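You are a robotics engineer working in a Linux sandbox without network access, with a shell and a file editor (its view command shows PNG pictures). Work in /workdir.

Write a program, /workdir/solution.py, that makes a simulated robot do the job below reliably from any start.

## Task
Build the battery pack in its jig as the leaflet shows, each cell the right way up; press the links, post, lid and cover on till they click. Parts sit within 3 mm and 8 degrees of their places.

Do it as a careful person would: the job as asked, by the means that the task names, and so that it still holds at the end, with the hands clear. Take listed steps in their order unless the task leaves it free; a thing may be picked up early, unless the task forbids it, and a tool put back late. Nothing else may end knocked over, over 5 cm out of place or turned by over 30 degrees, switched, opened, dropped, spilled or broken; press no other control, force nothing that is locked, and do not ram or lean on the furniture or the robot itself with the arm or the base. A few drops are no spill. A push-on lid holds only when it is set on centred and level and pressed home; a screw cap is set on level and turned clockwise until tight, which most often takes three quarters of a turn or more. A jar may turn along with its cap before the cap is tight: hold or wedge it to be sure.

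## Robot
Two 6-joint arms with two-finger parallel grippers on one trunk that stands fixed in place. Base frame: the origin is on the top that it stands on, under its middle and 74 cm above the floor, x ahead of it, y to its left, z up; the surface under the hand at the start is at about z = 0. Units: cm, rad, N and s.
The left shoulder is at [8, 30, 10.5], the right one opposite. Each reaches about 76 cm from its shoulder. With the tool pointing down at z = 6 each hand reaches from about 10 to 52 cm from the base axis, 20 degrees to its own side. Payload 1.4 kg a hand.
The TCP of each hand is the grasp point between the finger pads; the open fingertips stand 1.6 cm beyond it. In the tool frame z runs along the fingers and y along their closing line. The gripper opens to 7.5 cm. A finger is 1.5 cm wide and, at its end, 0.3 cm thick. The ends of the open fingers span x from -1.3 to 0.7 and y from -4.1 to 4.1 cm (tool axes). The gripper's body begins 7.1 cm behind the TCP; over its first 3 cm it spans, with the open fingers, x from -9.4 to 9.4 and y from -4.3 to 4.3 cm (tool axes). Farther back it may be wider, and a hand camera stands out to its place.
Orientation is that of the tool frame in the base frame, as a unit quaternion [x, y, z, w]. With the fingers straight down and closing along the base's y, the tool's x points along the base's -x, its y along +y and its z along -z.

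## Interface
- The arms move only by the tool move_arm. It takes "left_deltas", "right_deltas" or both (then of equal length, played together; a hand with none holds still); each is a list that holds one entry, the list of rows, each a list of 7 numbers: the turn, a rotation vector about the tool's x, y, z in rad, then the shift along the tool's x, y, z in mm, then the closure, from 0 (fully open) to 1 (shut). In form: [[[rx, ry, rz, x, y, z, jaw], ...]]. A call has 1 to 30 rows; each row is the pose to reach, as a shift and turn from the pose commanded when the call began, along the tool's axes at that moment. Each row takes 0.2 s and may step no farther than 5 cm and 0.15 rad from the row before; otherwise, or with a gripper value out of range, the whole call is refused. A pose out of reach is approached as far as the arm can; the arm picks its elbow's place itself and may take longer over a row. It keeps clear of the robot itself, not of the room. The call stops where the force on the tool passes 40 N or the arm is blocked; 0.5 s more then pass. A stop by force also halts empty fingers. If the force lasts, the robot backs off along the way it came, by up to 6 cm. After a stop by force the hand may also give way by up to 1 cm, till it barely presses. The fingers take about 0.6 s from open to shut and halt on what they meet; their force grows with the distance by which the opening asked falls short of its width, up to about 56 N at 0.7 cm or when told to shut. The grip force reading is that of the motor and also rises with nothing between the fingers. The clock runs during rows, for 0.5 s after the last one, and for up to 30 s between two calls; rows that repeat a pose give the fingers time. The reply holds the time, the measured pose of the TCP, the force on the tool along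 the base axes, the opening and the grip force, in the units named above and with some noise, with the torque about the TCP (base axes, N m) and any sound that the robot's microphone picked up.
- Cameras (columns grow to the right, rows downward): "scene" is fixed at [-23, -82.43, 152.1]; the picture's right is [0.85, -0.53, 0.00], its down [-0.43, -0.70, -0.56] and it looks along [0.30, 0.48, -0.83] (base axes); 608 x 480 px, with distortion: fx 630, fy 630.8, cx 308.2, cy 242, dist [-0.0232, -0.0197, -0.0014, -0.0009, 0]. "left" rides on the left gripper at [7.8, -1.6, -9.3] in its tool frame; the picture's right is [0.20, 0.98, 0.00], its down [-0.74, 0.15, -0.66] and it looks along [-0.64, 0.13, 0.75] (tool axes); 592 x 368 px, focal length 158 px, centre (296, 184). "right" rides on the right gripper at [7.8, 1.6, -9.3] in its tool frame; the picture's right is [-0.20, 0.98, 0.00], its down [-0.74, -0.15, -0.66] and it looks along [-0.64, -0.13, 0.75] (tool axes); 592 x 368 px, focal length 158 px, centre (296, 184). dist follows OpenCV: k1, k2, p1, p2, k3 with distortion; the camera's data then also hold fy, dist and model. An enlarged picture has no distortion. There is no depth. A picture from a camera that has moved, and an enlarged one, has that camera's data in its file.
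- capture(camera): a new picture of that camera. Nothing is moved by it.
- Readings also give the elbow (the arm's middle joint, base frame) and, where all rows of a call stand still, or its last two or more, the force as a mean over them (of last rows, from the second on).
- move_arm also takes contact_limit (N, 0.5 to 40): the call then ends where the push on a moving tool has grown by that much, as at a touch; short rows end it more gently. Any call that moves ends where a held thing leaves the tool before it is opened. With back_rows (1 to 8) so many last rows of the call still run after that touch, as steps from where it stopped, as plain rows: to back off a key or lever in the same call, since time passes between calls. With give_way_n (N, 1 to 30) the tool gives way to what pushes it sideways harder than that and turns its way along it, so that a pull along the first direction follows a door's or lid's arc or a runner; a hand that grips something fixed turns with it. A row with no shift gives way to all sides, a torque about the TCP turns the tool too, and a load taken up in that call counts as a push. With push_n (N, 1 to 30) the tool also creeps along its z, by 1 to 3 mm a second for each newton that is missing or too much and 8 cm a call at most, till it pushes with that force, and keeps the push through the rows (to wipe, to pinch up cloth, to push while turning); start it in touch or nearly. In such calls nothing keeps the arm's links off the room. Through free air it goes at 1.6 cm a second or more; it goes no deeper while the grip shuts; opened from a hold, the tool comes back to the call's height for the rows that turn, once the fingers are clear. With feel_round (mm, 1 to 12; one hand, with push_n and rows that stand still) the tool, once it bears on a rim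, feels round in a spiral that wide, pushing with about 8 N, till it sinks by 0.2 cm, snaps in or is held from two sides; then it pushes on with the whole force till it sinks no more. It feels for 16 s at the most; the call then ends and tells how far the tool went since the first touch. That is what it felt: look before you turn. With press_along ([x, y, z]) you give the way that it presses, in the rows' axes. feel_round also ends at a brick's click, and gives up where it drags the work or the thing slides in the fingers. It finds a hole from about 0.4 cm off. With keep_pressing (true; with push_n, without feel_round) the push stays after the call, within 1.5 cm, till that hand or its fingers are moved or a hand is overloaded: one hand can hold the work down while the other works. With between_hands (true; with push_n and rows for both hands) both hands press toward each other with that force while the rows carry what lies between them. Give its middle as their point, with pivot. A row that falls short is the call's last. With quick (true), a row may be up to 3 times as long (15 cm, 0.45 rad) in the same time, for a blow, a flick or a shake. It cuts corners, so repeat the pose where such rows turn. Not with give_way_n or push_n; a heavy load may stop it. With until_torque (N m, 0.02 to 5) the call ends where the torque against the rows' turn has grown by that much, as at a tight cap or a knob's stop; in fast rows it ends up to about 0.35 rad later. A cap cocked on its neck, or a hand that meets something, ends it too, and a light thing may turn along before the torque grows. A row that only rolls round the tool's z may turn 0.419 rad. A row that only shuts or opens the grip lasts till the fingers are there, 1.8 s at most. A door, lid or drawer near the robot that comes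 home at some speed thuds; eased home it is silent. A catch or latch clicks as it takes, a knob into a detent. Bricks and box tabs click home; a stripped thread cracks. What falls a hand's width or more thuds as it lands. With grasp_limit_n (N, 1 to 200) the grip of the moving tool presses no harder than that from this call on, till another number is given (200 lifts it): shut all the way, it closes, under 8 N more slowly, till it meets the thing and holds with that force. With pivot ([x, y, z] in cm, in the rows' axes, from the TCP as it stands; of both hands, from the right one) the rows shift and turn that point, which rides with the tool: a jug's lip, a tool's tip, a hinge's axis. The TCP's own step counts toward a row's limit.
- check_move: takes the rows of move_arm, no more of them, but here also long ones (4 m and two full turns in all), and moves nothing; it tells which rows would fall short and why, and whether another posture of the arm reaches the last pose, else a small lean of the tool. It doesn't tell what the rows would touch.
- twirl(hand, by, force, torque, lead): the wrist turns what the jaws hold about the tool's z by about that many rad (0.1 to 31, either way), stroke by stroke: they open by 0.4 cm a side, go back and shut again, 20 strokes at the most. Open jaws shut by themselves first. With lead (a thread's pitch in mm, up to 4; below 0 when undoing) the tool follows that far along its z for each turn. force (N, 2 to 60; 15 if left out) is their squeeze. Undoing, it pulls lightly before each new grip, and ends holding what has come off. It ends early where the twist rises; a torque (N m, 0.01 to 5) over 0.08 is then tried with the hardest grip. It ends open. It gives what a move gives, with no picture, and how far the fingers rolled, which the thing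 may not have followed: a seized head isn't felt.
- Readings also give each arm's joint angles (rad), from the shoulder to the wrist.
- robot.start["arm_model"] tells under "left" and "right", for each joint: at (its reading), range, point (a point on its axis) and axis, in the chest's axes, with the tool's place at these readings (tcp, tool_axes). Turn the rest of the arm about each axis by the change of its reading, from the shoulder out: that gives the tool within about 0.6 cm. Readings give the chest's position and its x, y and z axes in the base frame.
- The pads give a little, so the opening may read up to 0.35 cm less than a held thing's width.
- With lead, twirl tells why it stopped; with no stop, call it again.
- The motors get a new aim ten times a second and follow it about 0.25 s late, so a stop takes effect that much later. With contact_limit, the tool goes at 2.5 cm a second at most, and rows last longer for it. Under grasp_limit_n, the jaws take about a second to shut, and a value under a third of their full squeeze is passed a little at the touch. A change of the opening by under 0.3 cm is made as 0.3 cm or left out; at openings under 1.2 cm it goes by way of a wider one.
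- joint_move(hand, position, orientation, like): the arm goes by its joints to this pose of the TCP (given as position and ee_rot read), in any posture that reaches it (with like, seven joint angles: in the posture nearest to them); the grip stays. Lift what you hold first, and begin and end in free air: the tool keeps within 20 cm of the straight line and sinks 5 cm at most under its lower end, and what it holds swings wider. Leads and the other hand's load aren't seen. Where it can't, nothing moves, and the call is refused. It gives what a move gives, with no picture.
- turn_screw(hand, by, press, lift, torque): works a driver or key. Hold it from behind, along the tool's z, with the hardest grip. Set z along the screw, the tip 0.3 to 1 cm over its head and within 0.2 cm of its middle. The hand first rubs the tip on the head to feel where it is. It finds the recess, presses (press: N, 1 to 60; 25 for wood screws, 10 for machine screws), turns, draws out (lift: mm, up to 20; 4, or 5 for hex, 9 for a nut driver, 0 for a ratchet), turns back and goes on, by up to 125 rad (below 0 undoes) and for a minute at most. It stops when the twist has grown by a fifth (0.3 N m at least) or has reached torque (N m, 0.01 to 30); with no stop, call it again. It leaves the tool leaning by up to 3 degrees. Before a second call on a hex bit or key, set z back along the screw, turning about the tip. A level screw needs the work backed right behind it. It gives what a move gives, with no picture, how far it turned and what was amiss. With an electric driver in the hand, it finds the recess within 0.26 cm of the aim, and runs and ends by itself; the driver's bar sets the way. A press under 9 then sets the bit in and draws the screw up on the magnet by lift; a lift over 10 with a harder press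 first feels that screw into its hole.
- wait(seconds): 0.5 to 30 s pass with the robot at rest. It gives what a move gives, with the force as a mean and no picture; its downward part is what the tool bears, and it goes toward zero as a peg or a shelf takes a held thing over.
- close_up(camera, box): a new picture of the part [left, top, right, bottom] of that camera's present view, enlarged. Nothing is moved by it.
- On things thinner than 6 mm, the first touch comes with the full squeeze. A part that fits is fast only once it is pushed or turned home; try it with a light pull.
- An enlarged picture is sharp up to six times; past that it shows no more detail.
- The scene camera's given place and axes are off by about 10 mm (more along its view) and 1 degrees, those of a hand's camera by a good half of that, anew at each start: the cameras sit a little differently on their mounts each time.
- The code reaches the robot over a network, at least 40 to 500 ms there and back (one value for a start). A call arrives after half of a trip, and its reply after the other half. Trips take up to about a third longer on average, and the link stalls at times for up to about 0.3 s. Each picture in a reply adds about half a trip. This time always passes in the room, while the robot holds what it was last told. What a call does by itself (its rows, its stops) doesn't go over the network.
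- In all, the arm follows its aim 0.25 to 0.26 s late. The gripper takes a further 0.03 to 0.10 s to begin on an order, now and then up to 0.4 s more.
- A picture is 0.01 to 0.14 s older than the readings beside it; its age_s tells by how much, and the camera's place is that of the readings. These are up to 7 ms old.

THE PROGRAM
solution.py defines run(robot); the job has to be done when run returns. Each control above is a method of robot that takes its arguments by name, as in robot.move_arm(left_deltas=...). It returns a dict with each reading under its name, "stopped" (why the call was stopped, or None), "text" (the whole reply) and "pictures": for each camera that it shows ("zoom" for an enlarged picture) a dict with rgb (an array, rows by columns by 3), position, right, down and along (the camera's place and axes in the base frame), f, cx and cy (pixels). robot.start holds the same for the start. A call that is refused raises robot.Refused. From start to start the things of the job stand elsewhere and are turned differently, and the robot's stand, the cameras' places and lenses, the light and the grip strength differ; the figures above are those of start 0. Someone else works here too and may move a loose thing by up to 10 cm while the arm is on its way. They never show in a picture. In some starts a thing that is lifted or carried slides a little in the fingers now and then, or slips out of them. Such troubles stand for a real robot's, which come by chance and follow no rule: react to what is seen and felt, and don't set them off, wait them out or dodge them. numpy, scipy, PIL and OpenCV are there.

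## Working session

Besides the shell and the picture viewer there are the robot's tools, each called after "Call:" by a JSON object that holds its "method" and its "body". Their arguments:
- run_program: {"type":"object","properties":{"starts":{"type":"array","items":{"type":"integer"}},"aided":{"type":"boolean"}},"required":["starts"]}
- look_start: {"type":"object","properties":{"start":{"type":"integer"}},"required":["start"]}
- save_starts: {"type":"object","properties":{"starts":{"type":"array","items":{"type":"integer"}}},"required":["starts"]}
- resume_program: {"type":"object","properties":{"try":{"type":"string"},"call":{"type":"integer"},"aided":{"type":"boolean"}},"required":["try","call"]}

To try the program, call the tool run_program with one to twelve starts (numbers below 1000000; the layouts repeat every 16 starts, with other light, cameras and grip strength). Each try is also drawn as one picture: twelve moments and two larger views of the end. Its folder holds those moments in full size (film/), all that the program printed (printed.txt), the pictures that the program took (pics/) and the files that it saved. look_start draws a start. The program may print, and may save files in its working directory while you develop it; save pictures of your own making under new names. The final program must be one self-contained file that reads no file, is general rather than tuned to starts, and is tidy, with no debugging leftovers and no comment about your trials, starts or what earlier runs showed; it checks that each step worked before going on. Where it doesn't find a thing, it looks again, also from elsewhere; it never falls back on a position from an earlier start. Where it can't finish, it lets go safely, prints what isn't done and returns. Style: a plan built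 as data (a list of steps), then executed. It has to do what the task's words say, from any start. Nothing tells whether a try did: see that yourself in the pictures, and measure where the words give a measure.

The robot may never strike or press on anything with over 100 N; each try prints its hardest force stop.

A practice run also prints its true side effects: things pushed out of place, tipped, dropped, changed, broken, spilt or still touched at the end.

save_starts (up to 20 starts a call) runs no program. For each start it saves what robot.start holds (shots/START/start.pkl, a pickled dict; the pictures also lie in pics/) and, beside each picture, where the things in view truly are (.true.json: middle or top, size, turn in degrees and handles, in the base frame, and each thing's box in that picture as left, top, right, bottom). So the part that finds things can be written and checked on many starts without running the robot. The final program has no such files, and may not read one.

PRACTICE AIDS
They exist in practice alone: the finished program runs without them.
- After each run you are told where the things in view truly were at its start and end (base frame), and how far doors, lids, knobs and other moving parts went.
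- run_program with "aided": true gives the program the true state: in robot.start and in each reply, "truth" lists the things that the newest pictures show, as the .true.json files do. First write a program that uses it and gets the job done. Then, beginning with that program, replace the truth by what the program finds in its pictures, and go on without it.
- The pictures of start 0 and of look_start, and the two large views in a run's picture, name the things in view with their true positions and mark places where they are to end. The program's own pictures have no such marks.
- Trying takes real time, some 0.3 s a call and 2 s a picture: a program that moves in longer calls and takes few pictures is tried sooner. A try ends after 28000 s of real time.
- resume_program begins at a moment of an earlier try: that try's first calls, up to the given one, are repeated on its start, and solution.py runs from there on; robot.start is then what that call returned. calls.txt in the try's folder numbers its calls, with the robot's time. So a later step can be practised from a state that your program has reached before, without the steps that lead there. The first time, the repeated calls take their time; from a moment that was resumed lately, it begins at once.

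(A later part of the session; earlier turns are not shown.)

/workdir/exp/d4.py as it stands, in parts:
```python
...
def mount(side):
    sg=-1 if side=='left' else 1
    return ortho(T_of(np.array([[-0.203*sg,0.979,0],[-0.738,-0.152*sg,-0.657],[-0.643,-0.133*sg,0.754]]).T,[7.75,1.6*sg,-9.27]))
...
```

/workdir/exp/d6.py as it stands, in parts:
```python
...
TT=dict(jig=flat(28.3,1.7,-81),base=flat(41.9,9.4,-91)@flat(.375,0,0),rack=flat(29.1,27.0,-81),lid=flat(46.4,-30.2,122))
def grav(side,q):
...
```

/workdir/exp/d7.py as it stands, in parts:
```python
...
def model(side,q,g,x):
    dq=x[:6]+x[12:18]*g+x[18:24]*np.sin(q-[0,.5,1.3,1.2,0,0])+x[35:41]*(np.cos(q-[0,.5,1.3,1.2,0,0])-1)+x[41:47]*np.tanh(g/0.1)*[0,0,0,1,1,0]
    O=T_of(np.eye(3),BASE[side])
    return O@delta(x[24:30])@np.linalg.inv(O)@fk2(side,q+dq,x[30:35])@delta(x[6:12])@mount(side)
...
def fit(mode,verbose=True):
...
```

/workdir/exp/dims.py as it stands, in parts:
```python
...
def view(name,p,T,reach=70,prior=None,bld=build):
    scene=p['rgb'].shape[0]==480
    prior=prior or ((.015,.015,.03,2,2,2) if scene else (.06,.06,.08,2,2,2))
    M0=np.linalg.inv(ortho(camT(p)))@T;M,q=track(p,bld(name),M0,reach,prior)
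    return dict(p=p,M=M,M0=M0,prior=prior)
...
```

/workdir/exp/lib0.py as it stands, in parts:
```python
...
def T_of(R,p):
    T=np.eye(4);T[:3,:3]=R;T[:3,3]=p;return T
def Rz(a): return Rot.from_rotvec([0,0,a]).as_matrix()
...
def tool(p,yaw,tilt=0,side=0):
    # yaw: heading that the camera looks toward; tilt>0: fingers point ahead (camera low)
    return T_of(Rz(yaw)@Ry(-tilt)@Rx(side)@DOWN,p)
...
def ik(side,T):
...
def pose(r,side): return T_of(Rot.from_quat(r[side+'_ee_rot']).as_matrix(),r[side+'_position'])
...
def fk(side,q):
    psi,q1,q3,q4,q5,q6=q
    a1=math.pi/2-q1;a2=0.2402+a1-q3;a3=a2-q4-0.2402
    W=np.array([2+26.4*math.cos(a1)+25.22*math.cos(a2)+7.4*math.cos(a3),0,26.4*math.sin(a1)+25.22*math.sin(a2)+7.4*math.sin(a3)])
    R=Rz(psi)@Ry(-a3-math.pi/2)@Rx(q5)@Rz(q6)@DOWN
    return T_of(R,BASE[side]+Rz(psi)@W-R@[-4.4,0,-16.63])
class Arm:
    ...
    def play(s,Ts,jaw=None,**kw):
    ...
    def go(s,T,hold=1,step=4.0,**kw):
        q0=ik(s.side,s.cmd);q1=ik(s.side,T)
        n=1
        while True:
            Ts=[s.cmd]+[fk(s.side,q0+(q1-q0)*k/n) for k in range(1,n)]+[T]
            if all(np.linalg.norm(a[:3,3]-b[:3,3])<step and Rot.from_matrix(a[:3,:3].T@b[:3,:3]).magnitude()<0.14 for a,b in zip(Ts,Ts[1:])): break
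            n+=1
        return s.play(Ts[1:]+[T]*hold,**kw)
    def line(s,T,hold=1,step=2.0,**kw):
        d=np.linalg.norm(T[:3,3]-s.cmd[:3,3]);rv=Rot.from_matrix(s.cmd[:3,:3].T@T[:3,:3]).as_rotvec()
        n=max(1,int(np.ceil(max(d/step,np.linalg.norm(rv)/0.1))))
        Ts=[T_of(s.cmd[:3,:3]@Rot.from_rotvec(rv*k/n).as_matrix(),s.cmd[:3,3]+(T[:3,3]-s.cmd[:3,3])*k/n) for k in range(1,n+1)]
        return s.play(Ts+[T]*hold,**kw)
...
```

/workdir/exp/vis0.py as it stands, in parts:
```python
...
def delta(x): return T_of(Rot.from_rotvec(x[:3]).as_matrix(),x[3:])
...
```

View /workdir/tmp/a.png

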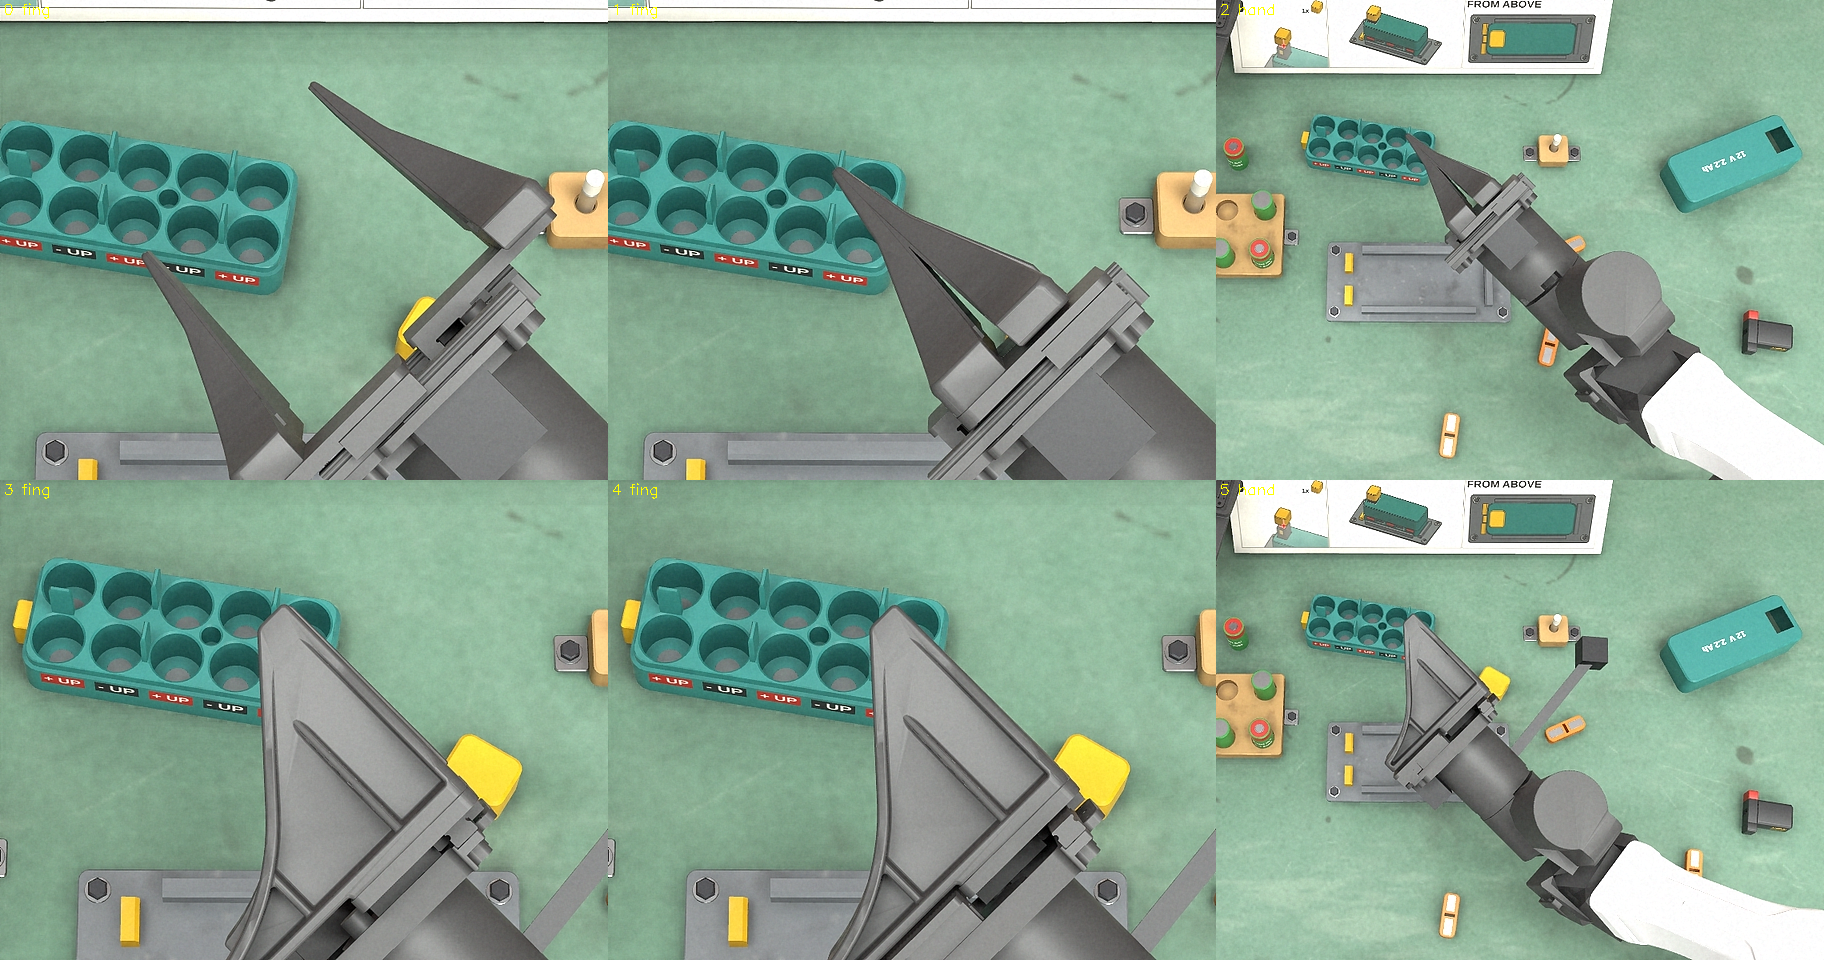

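```bash
cd /workdir; cat > exp/d8.py <<'EOF'
from d7 import *
np.set_printoptions(linewidth=250)
x,r=fit('o cr ct br bt');np.save('/workdir/tmp/calx.npy',x)
L3=pickle.load(open('/workdir/runs/009_start10/log.pkl','rb'))
def tt(l):
    q=ik('right',pose(l['read'],'right'));xs=x[N:2*N].copy();xs[6:12]=0
    return model('right',q,grav('right',q),xs)@np.linalg.inv(mount('right'))
Tb=TT['base'];v=view('base',L3[3]['pic'],Tb,110);C=Tb@np.linalg.inv(v['M'])
def bp(i,u,v,axis,val):
    p=L3[i]['pic'];u-=608*(i%3);v-=480*(i//3);K=np.linalg.inv(tt(L3[i]))@C
    d=K[:3,:3]@[(u+.5-p['cx'])/p['f'],(v+.5-p['cy'])/p['f'],1];return K[:3,3]+d*(val-K[axis,3])/d[axis]
print('cam in tool',(np.linalg.inv(tt(L3[4]))@C)[:3,3],(np.linalg.inv(tt(L3[1]))@C)[:3,3])
for uv,y in (((901,603),0),((870,628),0),((1060,776),-2.5),((872,700),-.7),((876,800),-1.6),((872,860),-2),((860,900),-2.3),((835,945),-2.5),((1063,785),-2.5),((1095,815),-2.5)): print('side',uv,bp(4,*uv,1,y))
for uv,xx in (((835,168),0),((846,170),0),((832,180),0),((905,205),-1.5),((874,235),-1.5),((1040,270),-5),((932,385),-5),((912,248),-2),((1000,325),-5),((985,340),-5),((1065,295),-6),((1120,265),-7),((930,425),-7)): print('front',uv,bp(1,*uv,0,xx))
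for uv,xx in (((309,85),0),((316,82),0),((388,127),-1.5),((440,197),-4),((530,178),-5),((145,255),0),((185,325),-1.5),((290,408),-5)): print('open',uv,bp(0,*uv,0,xx))
for uv,y in (((1592,636),1.6),((1608,655),1.6),((1577,665),1.6),((1605,668),1.6),((1500,715),-4),((1395,780),-4),((1435,805),0),((1510,745),0),((1455,790),0),((1570,770),-4),((1605,810),-4)): print('hand',uv,bp(5,*uv,1,y))
# hand-camera triangulation of the open fingers
for side,i,pts in (('left',0,[(205,117),(388,151)]),('right',4,[(406,111),(211,146)])):
    K=delta(x[(0 if side=='left' else N):][6:12])@mount(side);p=log[i]['pic'];print(side,K[:3,3])
    for (u,v),y in zip(pts,(-3.88,3.88) if side=='left' else (3.88,-3.88)):
        d=K[:3,:3]@[(u+.5-p['cx'])/p['f'],(v+.5-p['cy'])/p['f'],1];print('  ',K[:3,3]+d*(y-K[1,3])/d[1])
EOF
cd exp; python3 d8.py
```

```text
MODE o cr ct br bt rms [0.3  0.37 0.12 0.34 0.8  0.88]
    o[-0.4   1.3   0.58  1.77  1.14 -1.63] cr[-0.01  0.02  0.06] ct[-0.27  0.02 -0.82] br[ 0.02 -1.55 -0.06] bt[ 0.95 -0.29 -0.43]
    o[ 0.64  0.73 -0.15 -2.3  -1.69  0.56] cr[-0.15 -0.2   0.02] ct[-0.7  -0.64 -0.17] br[-0.12 -0.77  0.1 ] bt[-0.95  0.05 -0.07]
    [ 0.14 -0.3  -0.28  0.16  0.02  0.03  0.01 -0.02 -0.04 -0.04 -0.3   0.04 -0.02 -0.01 -0.21 -0.03]
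cam in tool [  1.58 -80.47   1.33] [-80.71  -2.13   0.22]
side (901, 603) [1.03 0.   1.6 ]
side (870, 628) [-0.26  0.    1.75]
side (1060, 776) [ 0.67 -2.5  -5.91]
side (872, 700) [-1.88 -0.7   0.06]
side (876, 800) [-4.06 -1.6  -2.29]
side (872, 860) [-5.52 -2.   -3.55]
side (860, 900) [-6.69 -2.3  -4.16]
side (835, 945) [-8.28 -2.5  -4.6 ]
side (1063, 785) [ 0.54 -2.5  -6.18]
side (1095, 815) [ 0.57 -2.5  -7.58]
front (835, 168) [ 0.   -0.3   1.76]
front (846, 170) [ 0.   -0.51  1.45]
front (832, 180) [0.   0.05 1.55]
front (905, 205) [-1.5  -1.06 -0.73]
front (874, 235) [-1.5   0.33 -0.69]
front (1040, 270) [-5.   -2.59 -5.08]
front (932, 385) [-5.   2.3 -5.2]
front (912, 248) [-2.   -0.24 -1.85]
front (1000, 325) [-5.   -0.51 -5.4 ]
front (985, 340) [-5.    0.14 -5.39]
front (1065, 295) [-6.   -2.57 -6.09]
front (1120, 265) [-7.   -4.36 -6.55]
front (930, 425) [-7.    3.09 -5.87]
open (309, 85) [ 0.   -4.14  1.69]
open (316, 82) [ 0.   -4.37  1.6 ]
open (388, 127) [-1.5  -4.91 -1.11]
open (440, 197) [-4.   -4.39 -3.77]
open (530, 178) [-5.   -6.69 -5.29]
open (145, 255) [0.   3.64 1.68]
open (185, 325) [-1.5   4.26 -0.88]
open (290, 408) [-5.    3.56 -5.  ]
hand (1592, 636) [ 9.66  1.6  -9.99]
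hand (1608, 655) [  9.48   1.6  -12.01]
hand (1577, 665) [  7.15   1.6  -10.8 ]
hand (1605, 668) [  8.57   1.6  -12.59]
hand (1500, 715) [-0.02 -4.   -8.52]
hand (1395, 780) [-9.27 -4.   -6.33]
hand (1435, 805) [ -9.02   0.   -10.49]
hand (1510, 745) [ -1.26   0.   -11.33]
hand (1455, 790) [ -7.     0.   -10.77]
hand (1570, 770) [  0.74  -4.   -15.33]
hand (1605, 810) [  0.43  -4.   -19.45]
left [  7.48  -1.57 -10.09]
   [ 0.46 -3.88  1.39]
   [0.61 3.88 1.  ]
right [ 7.09  0.94 -9.42]
   [0.54 3.88 1.35]
   [ 0.6  -3.88  1.28]
```

```bash
cd /workdir; cat > exp/e4.py <<'EOF'
def run(robot):
    np.set_printoptions(precision=2,suppress=True,linewidth=200)
    R=Arm(robot,'right',[]);rng=np.random.default_rng(0)
    def sh(T,d,r=(0,0,0)): return T_of(Rot.from_rotvec(r).as_matrix()@T[:3,:3],T[:3,3]+d)
    for P,yaw in (([28,0,9],1.73),([28,-30,9],1.73)):
        T0=tool(P,yaw);R.go(sh(T0,[0,0,2]));R.line(T0);psi=ik('right',T0)[0];Q=Rz(-psi)
        def err(T):
            M=pose(R.last,'right');return np.r_[Q@(M[:3,3]-T[:3,3])*10,np.degrees(Q@Rot.from_matrix(M[:3,:3]@T[:3,:3].T).as_rotvec())]
        def rep(name,f,n=7):
            E=[]
            for k in range(n):
                T=sh(T0,rng.uniform(-.2,.2,3));f(T);E.append(err(T))
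            E=np.array(E);print(name,'mean',E.mean(0),'sd',E.std(0))
        def dither(amps):
            def f(T):
                q=ik('right',T);R.play([fk('right',q+a*np.array([.01,.01,.01,.02,.03,.03])) for a in amps]+[T])
            return f
        rep('plain',lambda T:R.play([T,T]))
        rep('dither',dither([1.3,-1.1,.9,-.7,.5,-.35,.2,-.1]))
        rep('dither slow',dither([1.3,1.3,-1,-1,.75,.75,-.5,-.5,.3,.3,-.15,-.15]))
        rep('dither big',dither([3,-2.5,2,-1.6,1.2,-.9,.6,-.3]))
        def appr(n):
            def f(T):
                S=sh(T,Q.T@[0,.5,1.2],Q.T@[.02,0,.03]);q0=ik('right',S);q=ik('right',T)
                R.play([S,S]+[fk('right',q0+(q-q0)*k/n) for k in range(1,n+1)]+[T])
            return f
        rep('approach3',appr(3));rep('approach8',appr(8))
        T=sh(T0,[0,0,0]);appr(4)(T);print('desc',err(T))
        for k in range(1,5):
            U=sh(T,[0,0,-.4*k]);R.line(U,step=.2,hold=0);print('desc',err(U),R.last['right_ft_force'])
        R.last=robot.wait(seconds=2);print('wait',err(U))
        R.line(sh(T0,[0,0,2]))
EOF
cat exp/lib0.py exp/e4.py > solution.py
```

```text
(no output)
```

Call:
{"method": "run_program", "body": {"starts": [10,26], "aided": true}}

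```text
start 10: the program crashed; ended at 15 s after 10 calls; force stops 0; side effects: none; picture: runs/010_start10/film.png
truly, at the start (base frame, cm): pack base middle [41.9, 9.4, 2.7], turned -91.0 degrees; green cell middle [25.1, 34.9, 2.5], turned -81.0 degrees; green cell middle [26.4, 26.6, 2.5], turned -81.0 degrees; green cell middle [25.8, 30.7, 2.5], turned -81.0 degrees; green cell middle [27.1, 22.4, 2.5], turned -81.0 degrees; green cell middle [27.7, 18.3, 2.5], turned -81.0 degrees; green cell middle [30.5, 35.7, 2.5], turned -81.0 degrees; green cell middle [42.6, 29.7, 2.2], turned 28.0 degrees; green cell middle [31.1, 31.6, 2.5], turned -81.0 degrees; green cell middle [38.7, 23.5, 2.2], turned -111.0 degrees; green cell middle [33.1, 19.1, 2.5], turned -81.0 degrees; heat sensor middle [45.2, -10.9, 2.4], turned -81.0 degrees; cell link middle [34.1, -13.5, 0.5], turned 123.0 degrees; cell link middle [23.4, -13.0, 0.5], turned -7.0 degrees; cell link middle [12.5, -4.1, 0.5], turned 0.0 degrees; cell link middle [21.0, -28.1, 0.5], turned -179.0 degrees
truly, at the end (base frame, cm): pack base middle [41.9, 9.4, 2.7], turned -91.0 degrees; green cell middle [25.1, 34.9, 2.5], turned -81.0 degrees; green cell middle [26.4, 26.6, 2.5], turned -81.0 degrees; green cell middle [25.8, 30.7, 2.5], turned -81.0 degrees; green cell middle [27.1, 22.4, 2.5], turned -81.0 degrees; green cell middle [27.7, 18.3, 2.5], turned -81.0 degrees; green cell middle [30.5, 35.7, 2.5], turned -81.0 degrees; green cell middle [42.6, 29.7, 2.2], turned 28.0 degrees; green cell middle [31.1, 31.6, 2.5], turned -81.0 degrees; green cell middle [38.7, 23.5, 2.2], turned -111.0 degrees; green cell middle [33.1, 19.1, 2.5], turned -81.0 degrees; heat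 sensor middle [45.2, -10.9, 2.4], turned -81.0 degrees; cell link middle [34.1, -13.5, 0.5], turned 123.0 degrees; cell link middle [23.4, -13.0, 0.5], turned -7.0 degrees; cell link middle [12.5, -4.1, 0.5], turned 0.0 degrees; terminal post middle [28.0, -35.3, 1.0], turned 90.0 degrees
plain mean [-0.52  0.62  1.83  0.27 -0.06  0.02] sd [0.9  0.91 1.69 0.04 0.17 0.13]
Traceback (most recent call last):
  File "solution.py", line 98, in run
    rep('dither',dither([1.3,-1.1,.9,-.7,.5,-.35,.2,-.1]))
    ~~~^^^^^^^^^^^^^^^^^^^^^^^^^^^^^^^^^^^^^^^^^^^^^^^^^^^
  File "solution.py", line 91, in rep
    T=sh(T0,rng.uniform(-.2,.2,3));f(T);E.append(err(T))
                                   ~^^^
  File "solution.py", line 95, in f
    q=ik('right',T);R.play([fk('right',q+a*np.array([.01,.01,.01,.02,.03,.03])) for a in amps]+[T])
                    ~~~~~~^^^^^^^^^^^^^^^^^^^^^^^^^^^^^^^^^^^^^^^^^^^^^^^^^^^^^^^^^^^^^^^^^^^^^^^^^
  File "solution.py", line 49, in play
    r=s.r.move_arm(**{s.side+'_deltas':[[[float(v) for v in row] for row in rows]]},**kw)
Refused: row 2 steps farther than a row can; nothing moved

start 26: the program crashed; ended at 12 s after 10 calls; force stops 0; side effects: none; picture: runs/010_start26/film.png
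truly, at the start (base frame, cm): pack base middle [41.9, 9.4, 2.7], turned -91.0 degrees; green cell middle [25.1, 34.9, 2.5], turned -81.0 degrees; green cell middle [26.4, 26.6, 2.5], turned -81.0 degrees; green cell middle [25.8, 30.7, 2.5], turned -81.0 degrees; green cell middle [27.1, 22.4, 2.5], turned -81.0 degrees; green cell middle [27.7, 18.3, 2.5], turned -81.0 degrees; green cell middle [30.5, 35.7, 2.5], turned -81.0 degrees; green cell middle [42.6, 29.7, 2.2], turned 28.0 degrees; green cell middle [31.1, 31.6, 2.5], turned -81.0 degrees; green cell middle [38.7, 23.5, 2.2], turned -111.0 degrees; green cell middle [33.1, 19.1, 2.5], turned -81.0 degrees; heat sensor middle [45.2, -10.9, 2.4], turned -81.0 degrees; cell link middle [34.1, -13.5, 0.5], turned 123.0 degrees; cell link middle [23.4, -13.0, 0.5], turned -7.0 degrees; cell link middle [12.5, -4.1, 0.5], turned 0.0 degrees; cell link middle [21.0, -28.1, 0.5], turned -179.0 degrees
truly, at the end (base frame, cm): pack base middle [41.9, 9.4, 2.7], turned -91.0 degrees; green cell middle [25.1, 34.9, 2.5], turned -81.0 degrees; green cell middle [26.4, 26.6, 2.5], turned -81.0 degrees; green cell middle [25.8, 30.7, 2.5], turned -81.0 degrees; green cell middle [27.1, 22.4, 2.5], turned -81.0 degrees; green cell middle [27.7, 18.3, 2.5], turned -81.0 degrees; green cell middle [30.5, 35.7, 2.5], turned -81.0 degrees; green cell middle [42.6, 29.7, 2.2], turned 28.0 degrees; green cell middle [31.1, 31.6, 2.5], turned -81.0 degrees; green cell middle [38.7, 23.5, 2.2], turned -111.0 degrees; green cell middle [33.1, 19.1, 2.5], turned -81.0 degrees; heat sensor middle [45.2, -10.9, 2.4], turned -81.0 degrees; cell link middle [34.1, -13.5, 0.5], turned 123.0 degrees; cell link middle [23.4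, -13.0, 0.5], turned -7.0 degrees; cell link middle [12.5, -4.1, 0.5], turned 0.0 degrees; cell link middle [21.0, -28.1, 0.5], turned -179.0 degrees
plain mean [-0.69 -0.41  1.66 -0.01 -0.16 -0.08] sd [1.01 0.8  1.34 0.02 0.14 0.07]
Traceback (most recent call last):
  File "solution.py", line 98, in run
    rep('dither',dither([1.3,-1.1,.9,-.7,.5,-.35,.2,-.1]))
    ~~~^^^^^^^^^^^^^^^^^^^^^^^^^^^^^^^^^^^^^^^^^^^^^^^^^^^
  File "solution.py", line 91, in rep
    T=sh(T0,rng.uniform(-.2,.2,3));f(T);E.append(err(T))
                                   ~^^^
  File "solution.py", line 95, in f
    q=ik('right',T);R.play([fk('right',q+a*np.array([.01,.01,.01,.02,.03,.03])) for a in amps]+[T])
                    ~~~~~~^^^^^^^^^^^^^^^^^^^^^^^^^^^^^^^^^^^^^^^^^^^^^^^^^^^^^^^^^^^^^^^^^^^^^^^^^
  File "solution.py", line 49, in play
    r=s.r.move_arm(**{s.side+'_deltas':[[[float(v) for v in row] for row in rows]]},**kw)
Refused: row 2 steps farther than a row can; nothing moved
```

```bash
cd /workdir; cat runs/010_start10/printed.txt; echo; cat runs/010_start26/printed.txt
```

```text
plain mean [-0.52  0.62  1.83  0.27 -0.06  0.02] sd [0.9  0.91 1.69 0.04 0.17 0.13]
Traceback (most recent call last):
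  File "solution.py", line 98, in run
    rep('dither',dither([1.3,-1.1,.9,-.7,.5,-.35,.2,-.1]))
    ~~~^^^^^^^^^^^^^^^^^^^^^^^^^^^^^^^^^^^^^^^^^^^^^^^^^^^
  File "solution.py", line 91, in rep
    T=sh(T0,rng.uniform(-.2,.2,3));f(T);E.append(err(T))
                                   ~^^^
  File "solution.py", line 95, in f
    q=ik('right',T);R.play([fk('right',q+a*np.array([.01,.01,.01,.02,.03,.03])) for a in amps]+[T])
                    ~~~~~~^^^^^^^^^^^^^^^^^^^^^^^^^^^^^^^^^^^^^^^^^^^^^^^^^^^^^^^^^^^^^^^^^^^^^^^^^
  File "solution.py", line 49, in play
    r=s.r.move_arm(**{s.side+'_deltas':[[[float(v) for v in row] for row in rows]]},**kw)
Refused: row 2 steps farther than a row can; nothing moved

plain mean [-0.69 -0.41  1.66 -0.01 -0.16 -0.08] sd [1.01 0.8  1.34 0.02 0.14 0.07]
Traceback (most recent call last):
  File "solution.py", line 98, in run
    rep('dither',dither([1.3,-1.1,.9,-.7,.5,-.35,.2,-.1]))
    ~~~^^^^^^^^^^^^^^^^^^^^^^^^^^^^^^^^^^^^^^^^^^^^^^^^^^^
  File "solution.py", line 91, in rep
    T=sh(T0,rng.uniform(-.2,.2,3));f(T);E.append(err(T))
                                   ~^^^
  File "solution.py", line 95, in f
    q=ik('right',T);R.play([fk('right',q+a*np.array([.01,.01,.01,.02,.03,.03])) for a in amps]+[T])
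                    ~~~~~~^^^^^^^^^^^^^^^^^^^^^^^^^^^^^^^^^^^^^^^^^^^^^^^^^^^^^^^^^^^^^^^^^^^^^^^^^
  File "solution.py", line 49, in play
    r=s.r.move_arm(**{s.side+'_deltas':[[[float(v) for v in row] for row in rows]]},**kw)
Refused: row 2 steps farther than a row can; nothing moved
```

```bash
cd /workdir; ls; ls exp runs; cat exp/lib0.py; cat tools.py
```

```text
exp
pics
runs
shots
solution.py
start0
tmp
tools.py
exp:
d2.py
d3.py
d4.py
d5.py
d6.py
d7.py
d8.py
dims.py
e1.py
e2.py
e3.py
e4.py
lib0.py
show.py
t1.py
vis0.py

runs:
002_start1
003_start1
004_start10
006_start10
007_start10
007_start12
007_start16
007_start2
007_start9
008_start10
009_start10
010_start10
010_start26
import numpy as np, pickle, math
from scipy.spatial.transform import Rotation as Rot
def T_of(R,p):
    T=np.eye(4);T[:3,:3]=R;T[:3,3]=p;return T
def Rz(a): return Rot.from_rotvec([0,0,a]).as_matrix()
def Ry(a): return Rot.from_rotvec([0,a,0]).as_matrix()
def Rx(a): return Rot.from_rotvec([a,0,0]).as_matrix()
DOWN=np.diag([-1.,1,-1])
def tool(p,yaw,tilt=0,side=0):
    # yaw: heading that the camera looks toward; tilt>0: fingers point ahead (camera low)
    return T_of(Rz(yaw)@Ry(-tilt)@Rx(side)@DOWN,p)
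BASE={'left':np.array([6.,30,10.5]),'right':np.array([6.,-30,10.5])}
def ik(side,T):
    R=T[:3,:3];W=T[:3,3]+R@[-4.4,0,-16.63]-BASE[side]
    psi=math.atan2(W[1],W[0]);Rl=Rz(-psi)@R;z=Rl[:,2]
    a3=math.atan2(z[2],z[0]); q5=math.asin(np.clip(z[1],-1,1))
    if a3>math.pi/2: a3-=2*math.pi
    r=math.hypot(W[0],W[1])-2-7.4*math.cos(a3);h=W[2]-7.4*math.sin(a3)
    d=math.hypot(r,h)
    if d>51.6 or d<3: return None
    a1=math.atan2(h,r)+math.acos((d*d+26.4**2-25.22**2)/(2*d*26.4))
    a2=math.atan2(h,r)-math.acos((d*d+25.22**2-26.4**2)/(2*d*25.22))
    ax5=np.array([-math.sin(a3),0,math.cos(a3)])
    q6=math.atan2(np.cross(ax5,-Rl[:,0])@-z,ax5@-Rl[:,0])
    return np.array([psi,math.pi/2-a1,0.2402+a1-a2,a2-a3-0.2402,q5,q6])
LO=np.array([-2.58,-1.536,0.035,-1.536,-1.536,-2.059]);HI=np.array([2.58,2.059,3.054,1.536,1.536,2.059])
def ok(side,T,m=0.03):
    q=ik(side,T); return q is not None and (q>LO+m).all() and (q<HI-m).all() and q[2]>0.5
def pose(r,side): return T_of(Rot.from_quat(r[side+'_ee_rot']).as_matrix(),r[side+'_position'])
def backproj(p,uv,z=0):
    d=(uv[0]-p['cx'])/p['f']*np.array(p['right'])+(uv[1]-p['cy'])/p['f']*np.array(p['down'])+p['along']
    return np.array(p['position'])+d*(z-p['position'][2])/d[2]
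def fk(side,q):
    psi,q1,q3,q4,q5,q6=q
    a1=math.pi/2-q1;a2=0.2402+a1-q3;a3=a2-q4-0.2402
    W=np.array([2+26.4*math.cos(a1)+25.22*math.cos(a2)+7.4*math.cos(a3),0,26.4*math.sin(a1)+25.22*math.sin(a2)+7.4*math.sin(a3)])
    R=Rz(psi)@Ry(-a3-math.pi/2)@Rx(q5)@Rz(q6)@DOWN
    return T_of(R,BASE[side]+Rz(psi)@W-R@[-4.4,0,-16.63])
class Arm:
    def __init__(s,robot,side,log):
        s.r=robot;s.side=side;s.cmd=pose(robot.start,side);s.jaw=0;s.log=log;s.last=robot.start
    def play(s,Ts,jaw=None,**kw):
        if jaw is not None: s.jaw=jaw
        for i in range(0,len(Ts),30):
            rows=[]
            for T in Ts[i:i+30]:
                D=np.linalg.inv(s.cmd)@T
                rows.append([*Rot.from_matrix(D[:3,:3]).as_rotvec(),*(D[:3,3]*10),s.jaw])
            r=s.r.move_arm(**{s.side+'_deltas':[[[float(v) for v in row] for row in rows]]},**kw)
            s.last=r
            s.cmd=Ts[i:i+30][-1]
            if r['stopped']: print('STOP',r['stopped']);break
        return r
    def go(s,T,hold=1,step=4.0,**kw):
        q0=ik(s.side,s.cmd);q1=ik(s.side,T)
        n=1
        while True:
            Ts=[s.cmd]+[fk(s.side,q0+(q1-q0)*k/n) for k in range(1,n)]+[T]
            if all(np.linalg.norm(a[:3,3]-b[:3,3])<step and Rot.from_matrix(a[:3,:3].T@b[:3,:3]).magnitude()<0.14 for a,b in zip(Ts,Ts[1:])): break
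            n+=1
        return s.play(Ts[1:]+[T]*hold,**kw)
    def line(s,T,hold=1,step=2.0,**kw):
        d=np.linalg.norm(T[:3,3]-s.cmd[:3,3]);rv=Rot.from_matrix(s.cmd[:3,:3].T@T[:3,:3]).as_rotvec()
        n=max(1,int(np.ceil(max(d/step,np.linalg.norm(rv)/0.1))))
        Ts=[T_of(s.cmd[:3,:3]@Rot.from_rotvec(rv*k/n).as_matrix(),s.cmd[:3,3]+(T[:3,3]-s.cmd[:3,3])*k/n) for k in range(1,n+1)]
        return s.play(Ts+[T]*hold,**kw)
    def shot(s,tag,box=None,cam=None):
        cam=cam or s.side
        r=s.r.capture(camera=cam) if box is None else s.r.close_up(camera=cam,box=[int(b) for b in box])
        p=r['pictures'][cam if box is None else 'zoom']
        s.log.append(dict(tag=tag,side=s.side,cam=cam,pic=p,cmd=s.cmd.copy(),read={k:v for k,v in s.last.items() if k not in('pictures','text','arm_model')},truth=r.get('truth')))
        return p
    def zoom_at(s,tag,P,zoom):
        T=pose(s.last,s.side);sg=-1 if s.side=='left' else 1
        c=T[:3,:3].T@(np.array(P)-T[:3,3])-[7.75,1.6*sg,-9.27]
        C=np.array([[-0.203*sg,0.979,0],[-0.738,-0.152*sg,-0.657],[-0.643,-0.133*sg,0.754]])@c
        u,v=296+158.1*C[0]/C[2],184+158.1*C[1]/C[2]
        w,h=296/zoom,184/zoom;u=np.clip(u,w,592-w);v=np.clip(v,h,368-h)
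        return s.shot(tag,[u-w,v-h,u+w,v+h])
import cv2, numpy as np, glob, sys
def montage(files, out, cols=2, scale=1.0, label=True):
    ims=[]
    for f in files:
        im=cv2.imread(f) if isinstance(f,str) else f.copy()
        if scale!=1: im=cv2.resize(im,None,fx=scale,fy=scale,interpolation=cv2.INTER_AREA if scale<1 else cv2.INTER_CUBIC)
        if label and isinstance(f,str): cv2.putText(im,f.split('/')[-1][:-4],(3,14),0,0.45,(0,255,255),1)
        ims.append(im)
    h=max(i.shape[0] for i in ims); w=max(i.shape[1] for i in ims)
    rows=(len(ims)+cols-1)//cols
    M=np.zeros((rows*h,cols*w,3),np.uint8)
    for k,im in enumerate(ims):
        M[k//cols*h:k//cols*h+im.shape[0],k%cols*w:k%cols*w+im.shape[1]]=im
    cv2.imwrite(out,M)
if __name__=="__main__":
    montage(sys.argv[4:],sys.argv[1],int(sys.argv[2]),float(sys.argv[3]))
```

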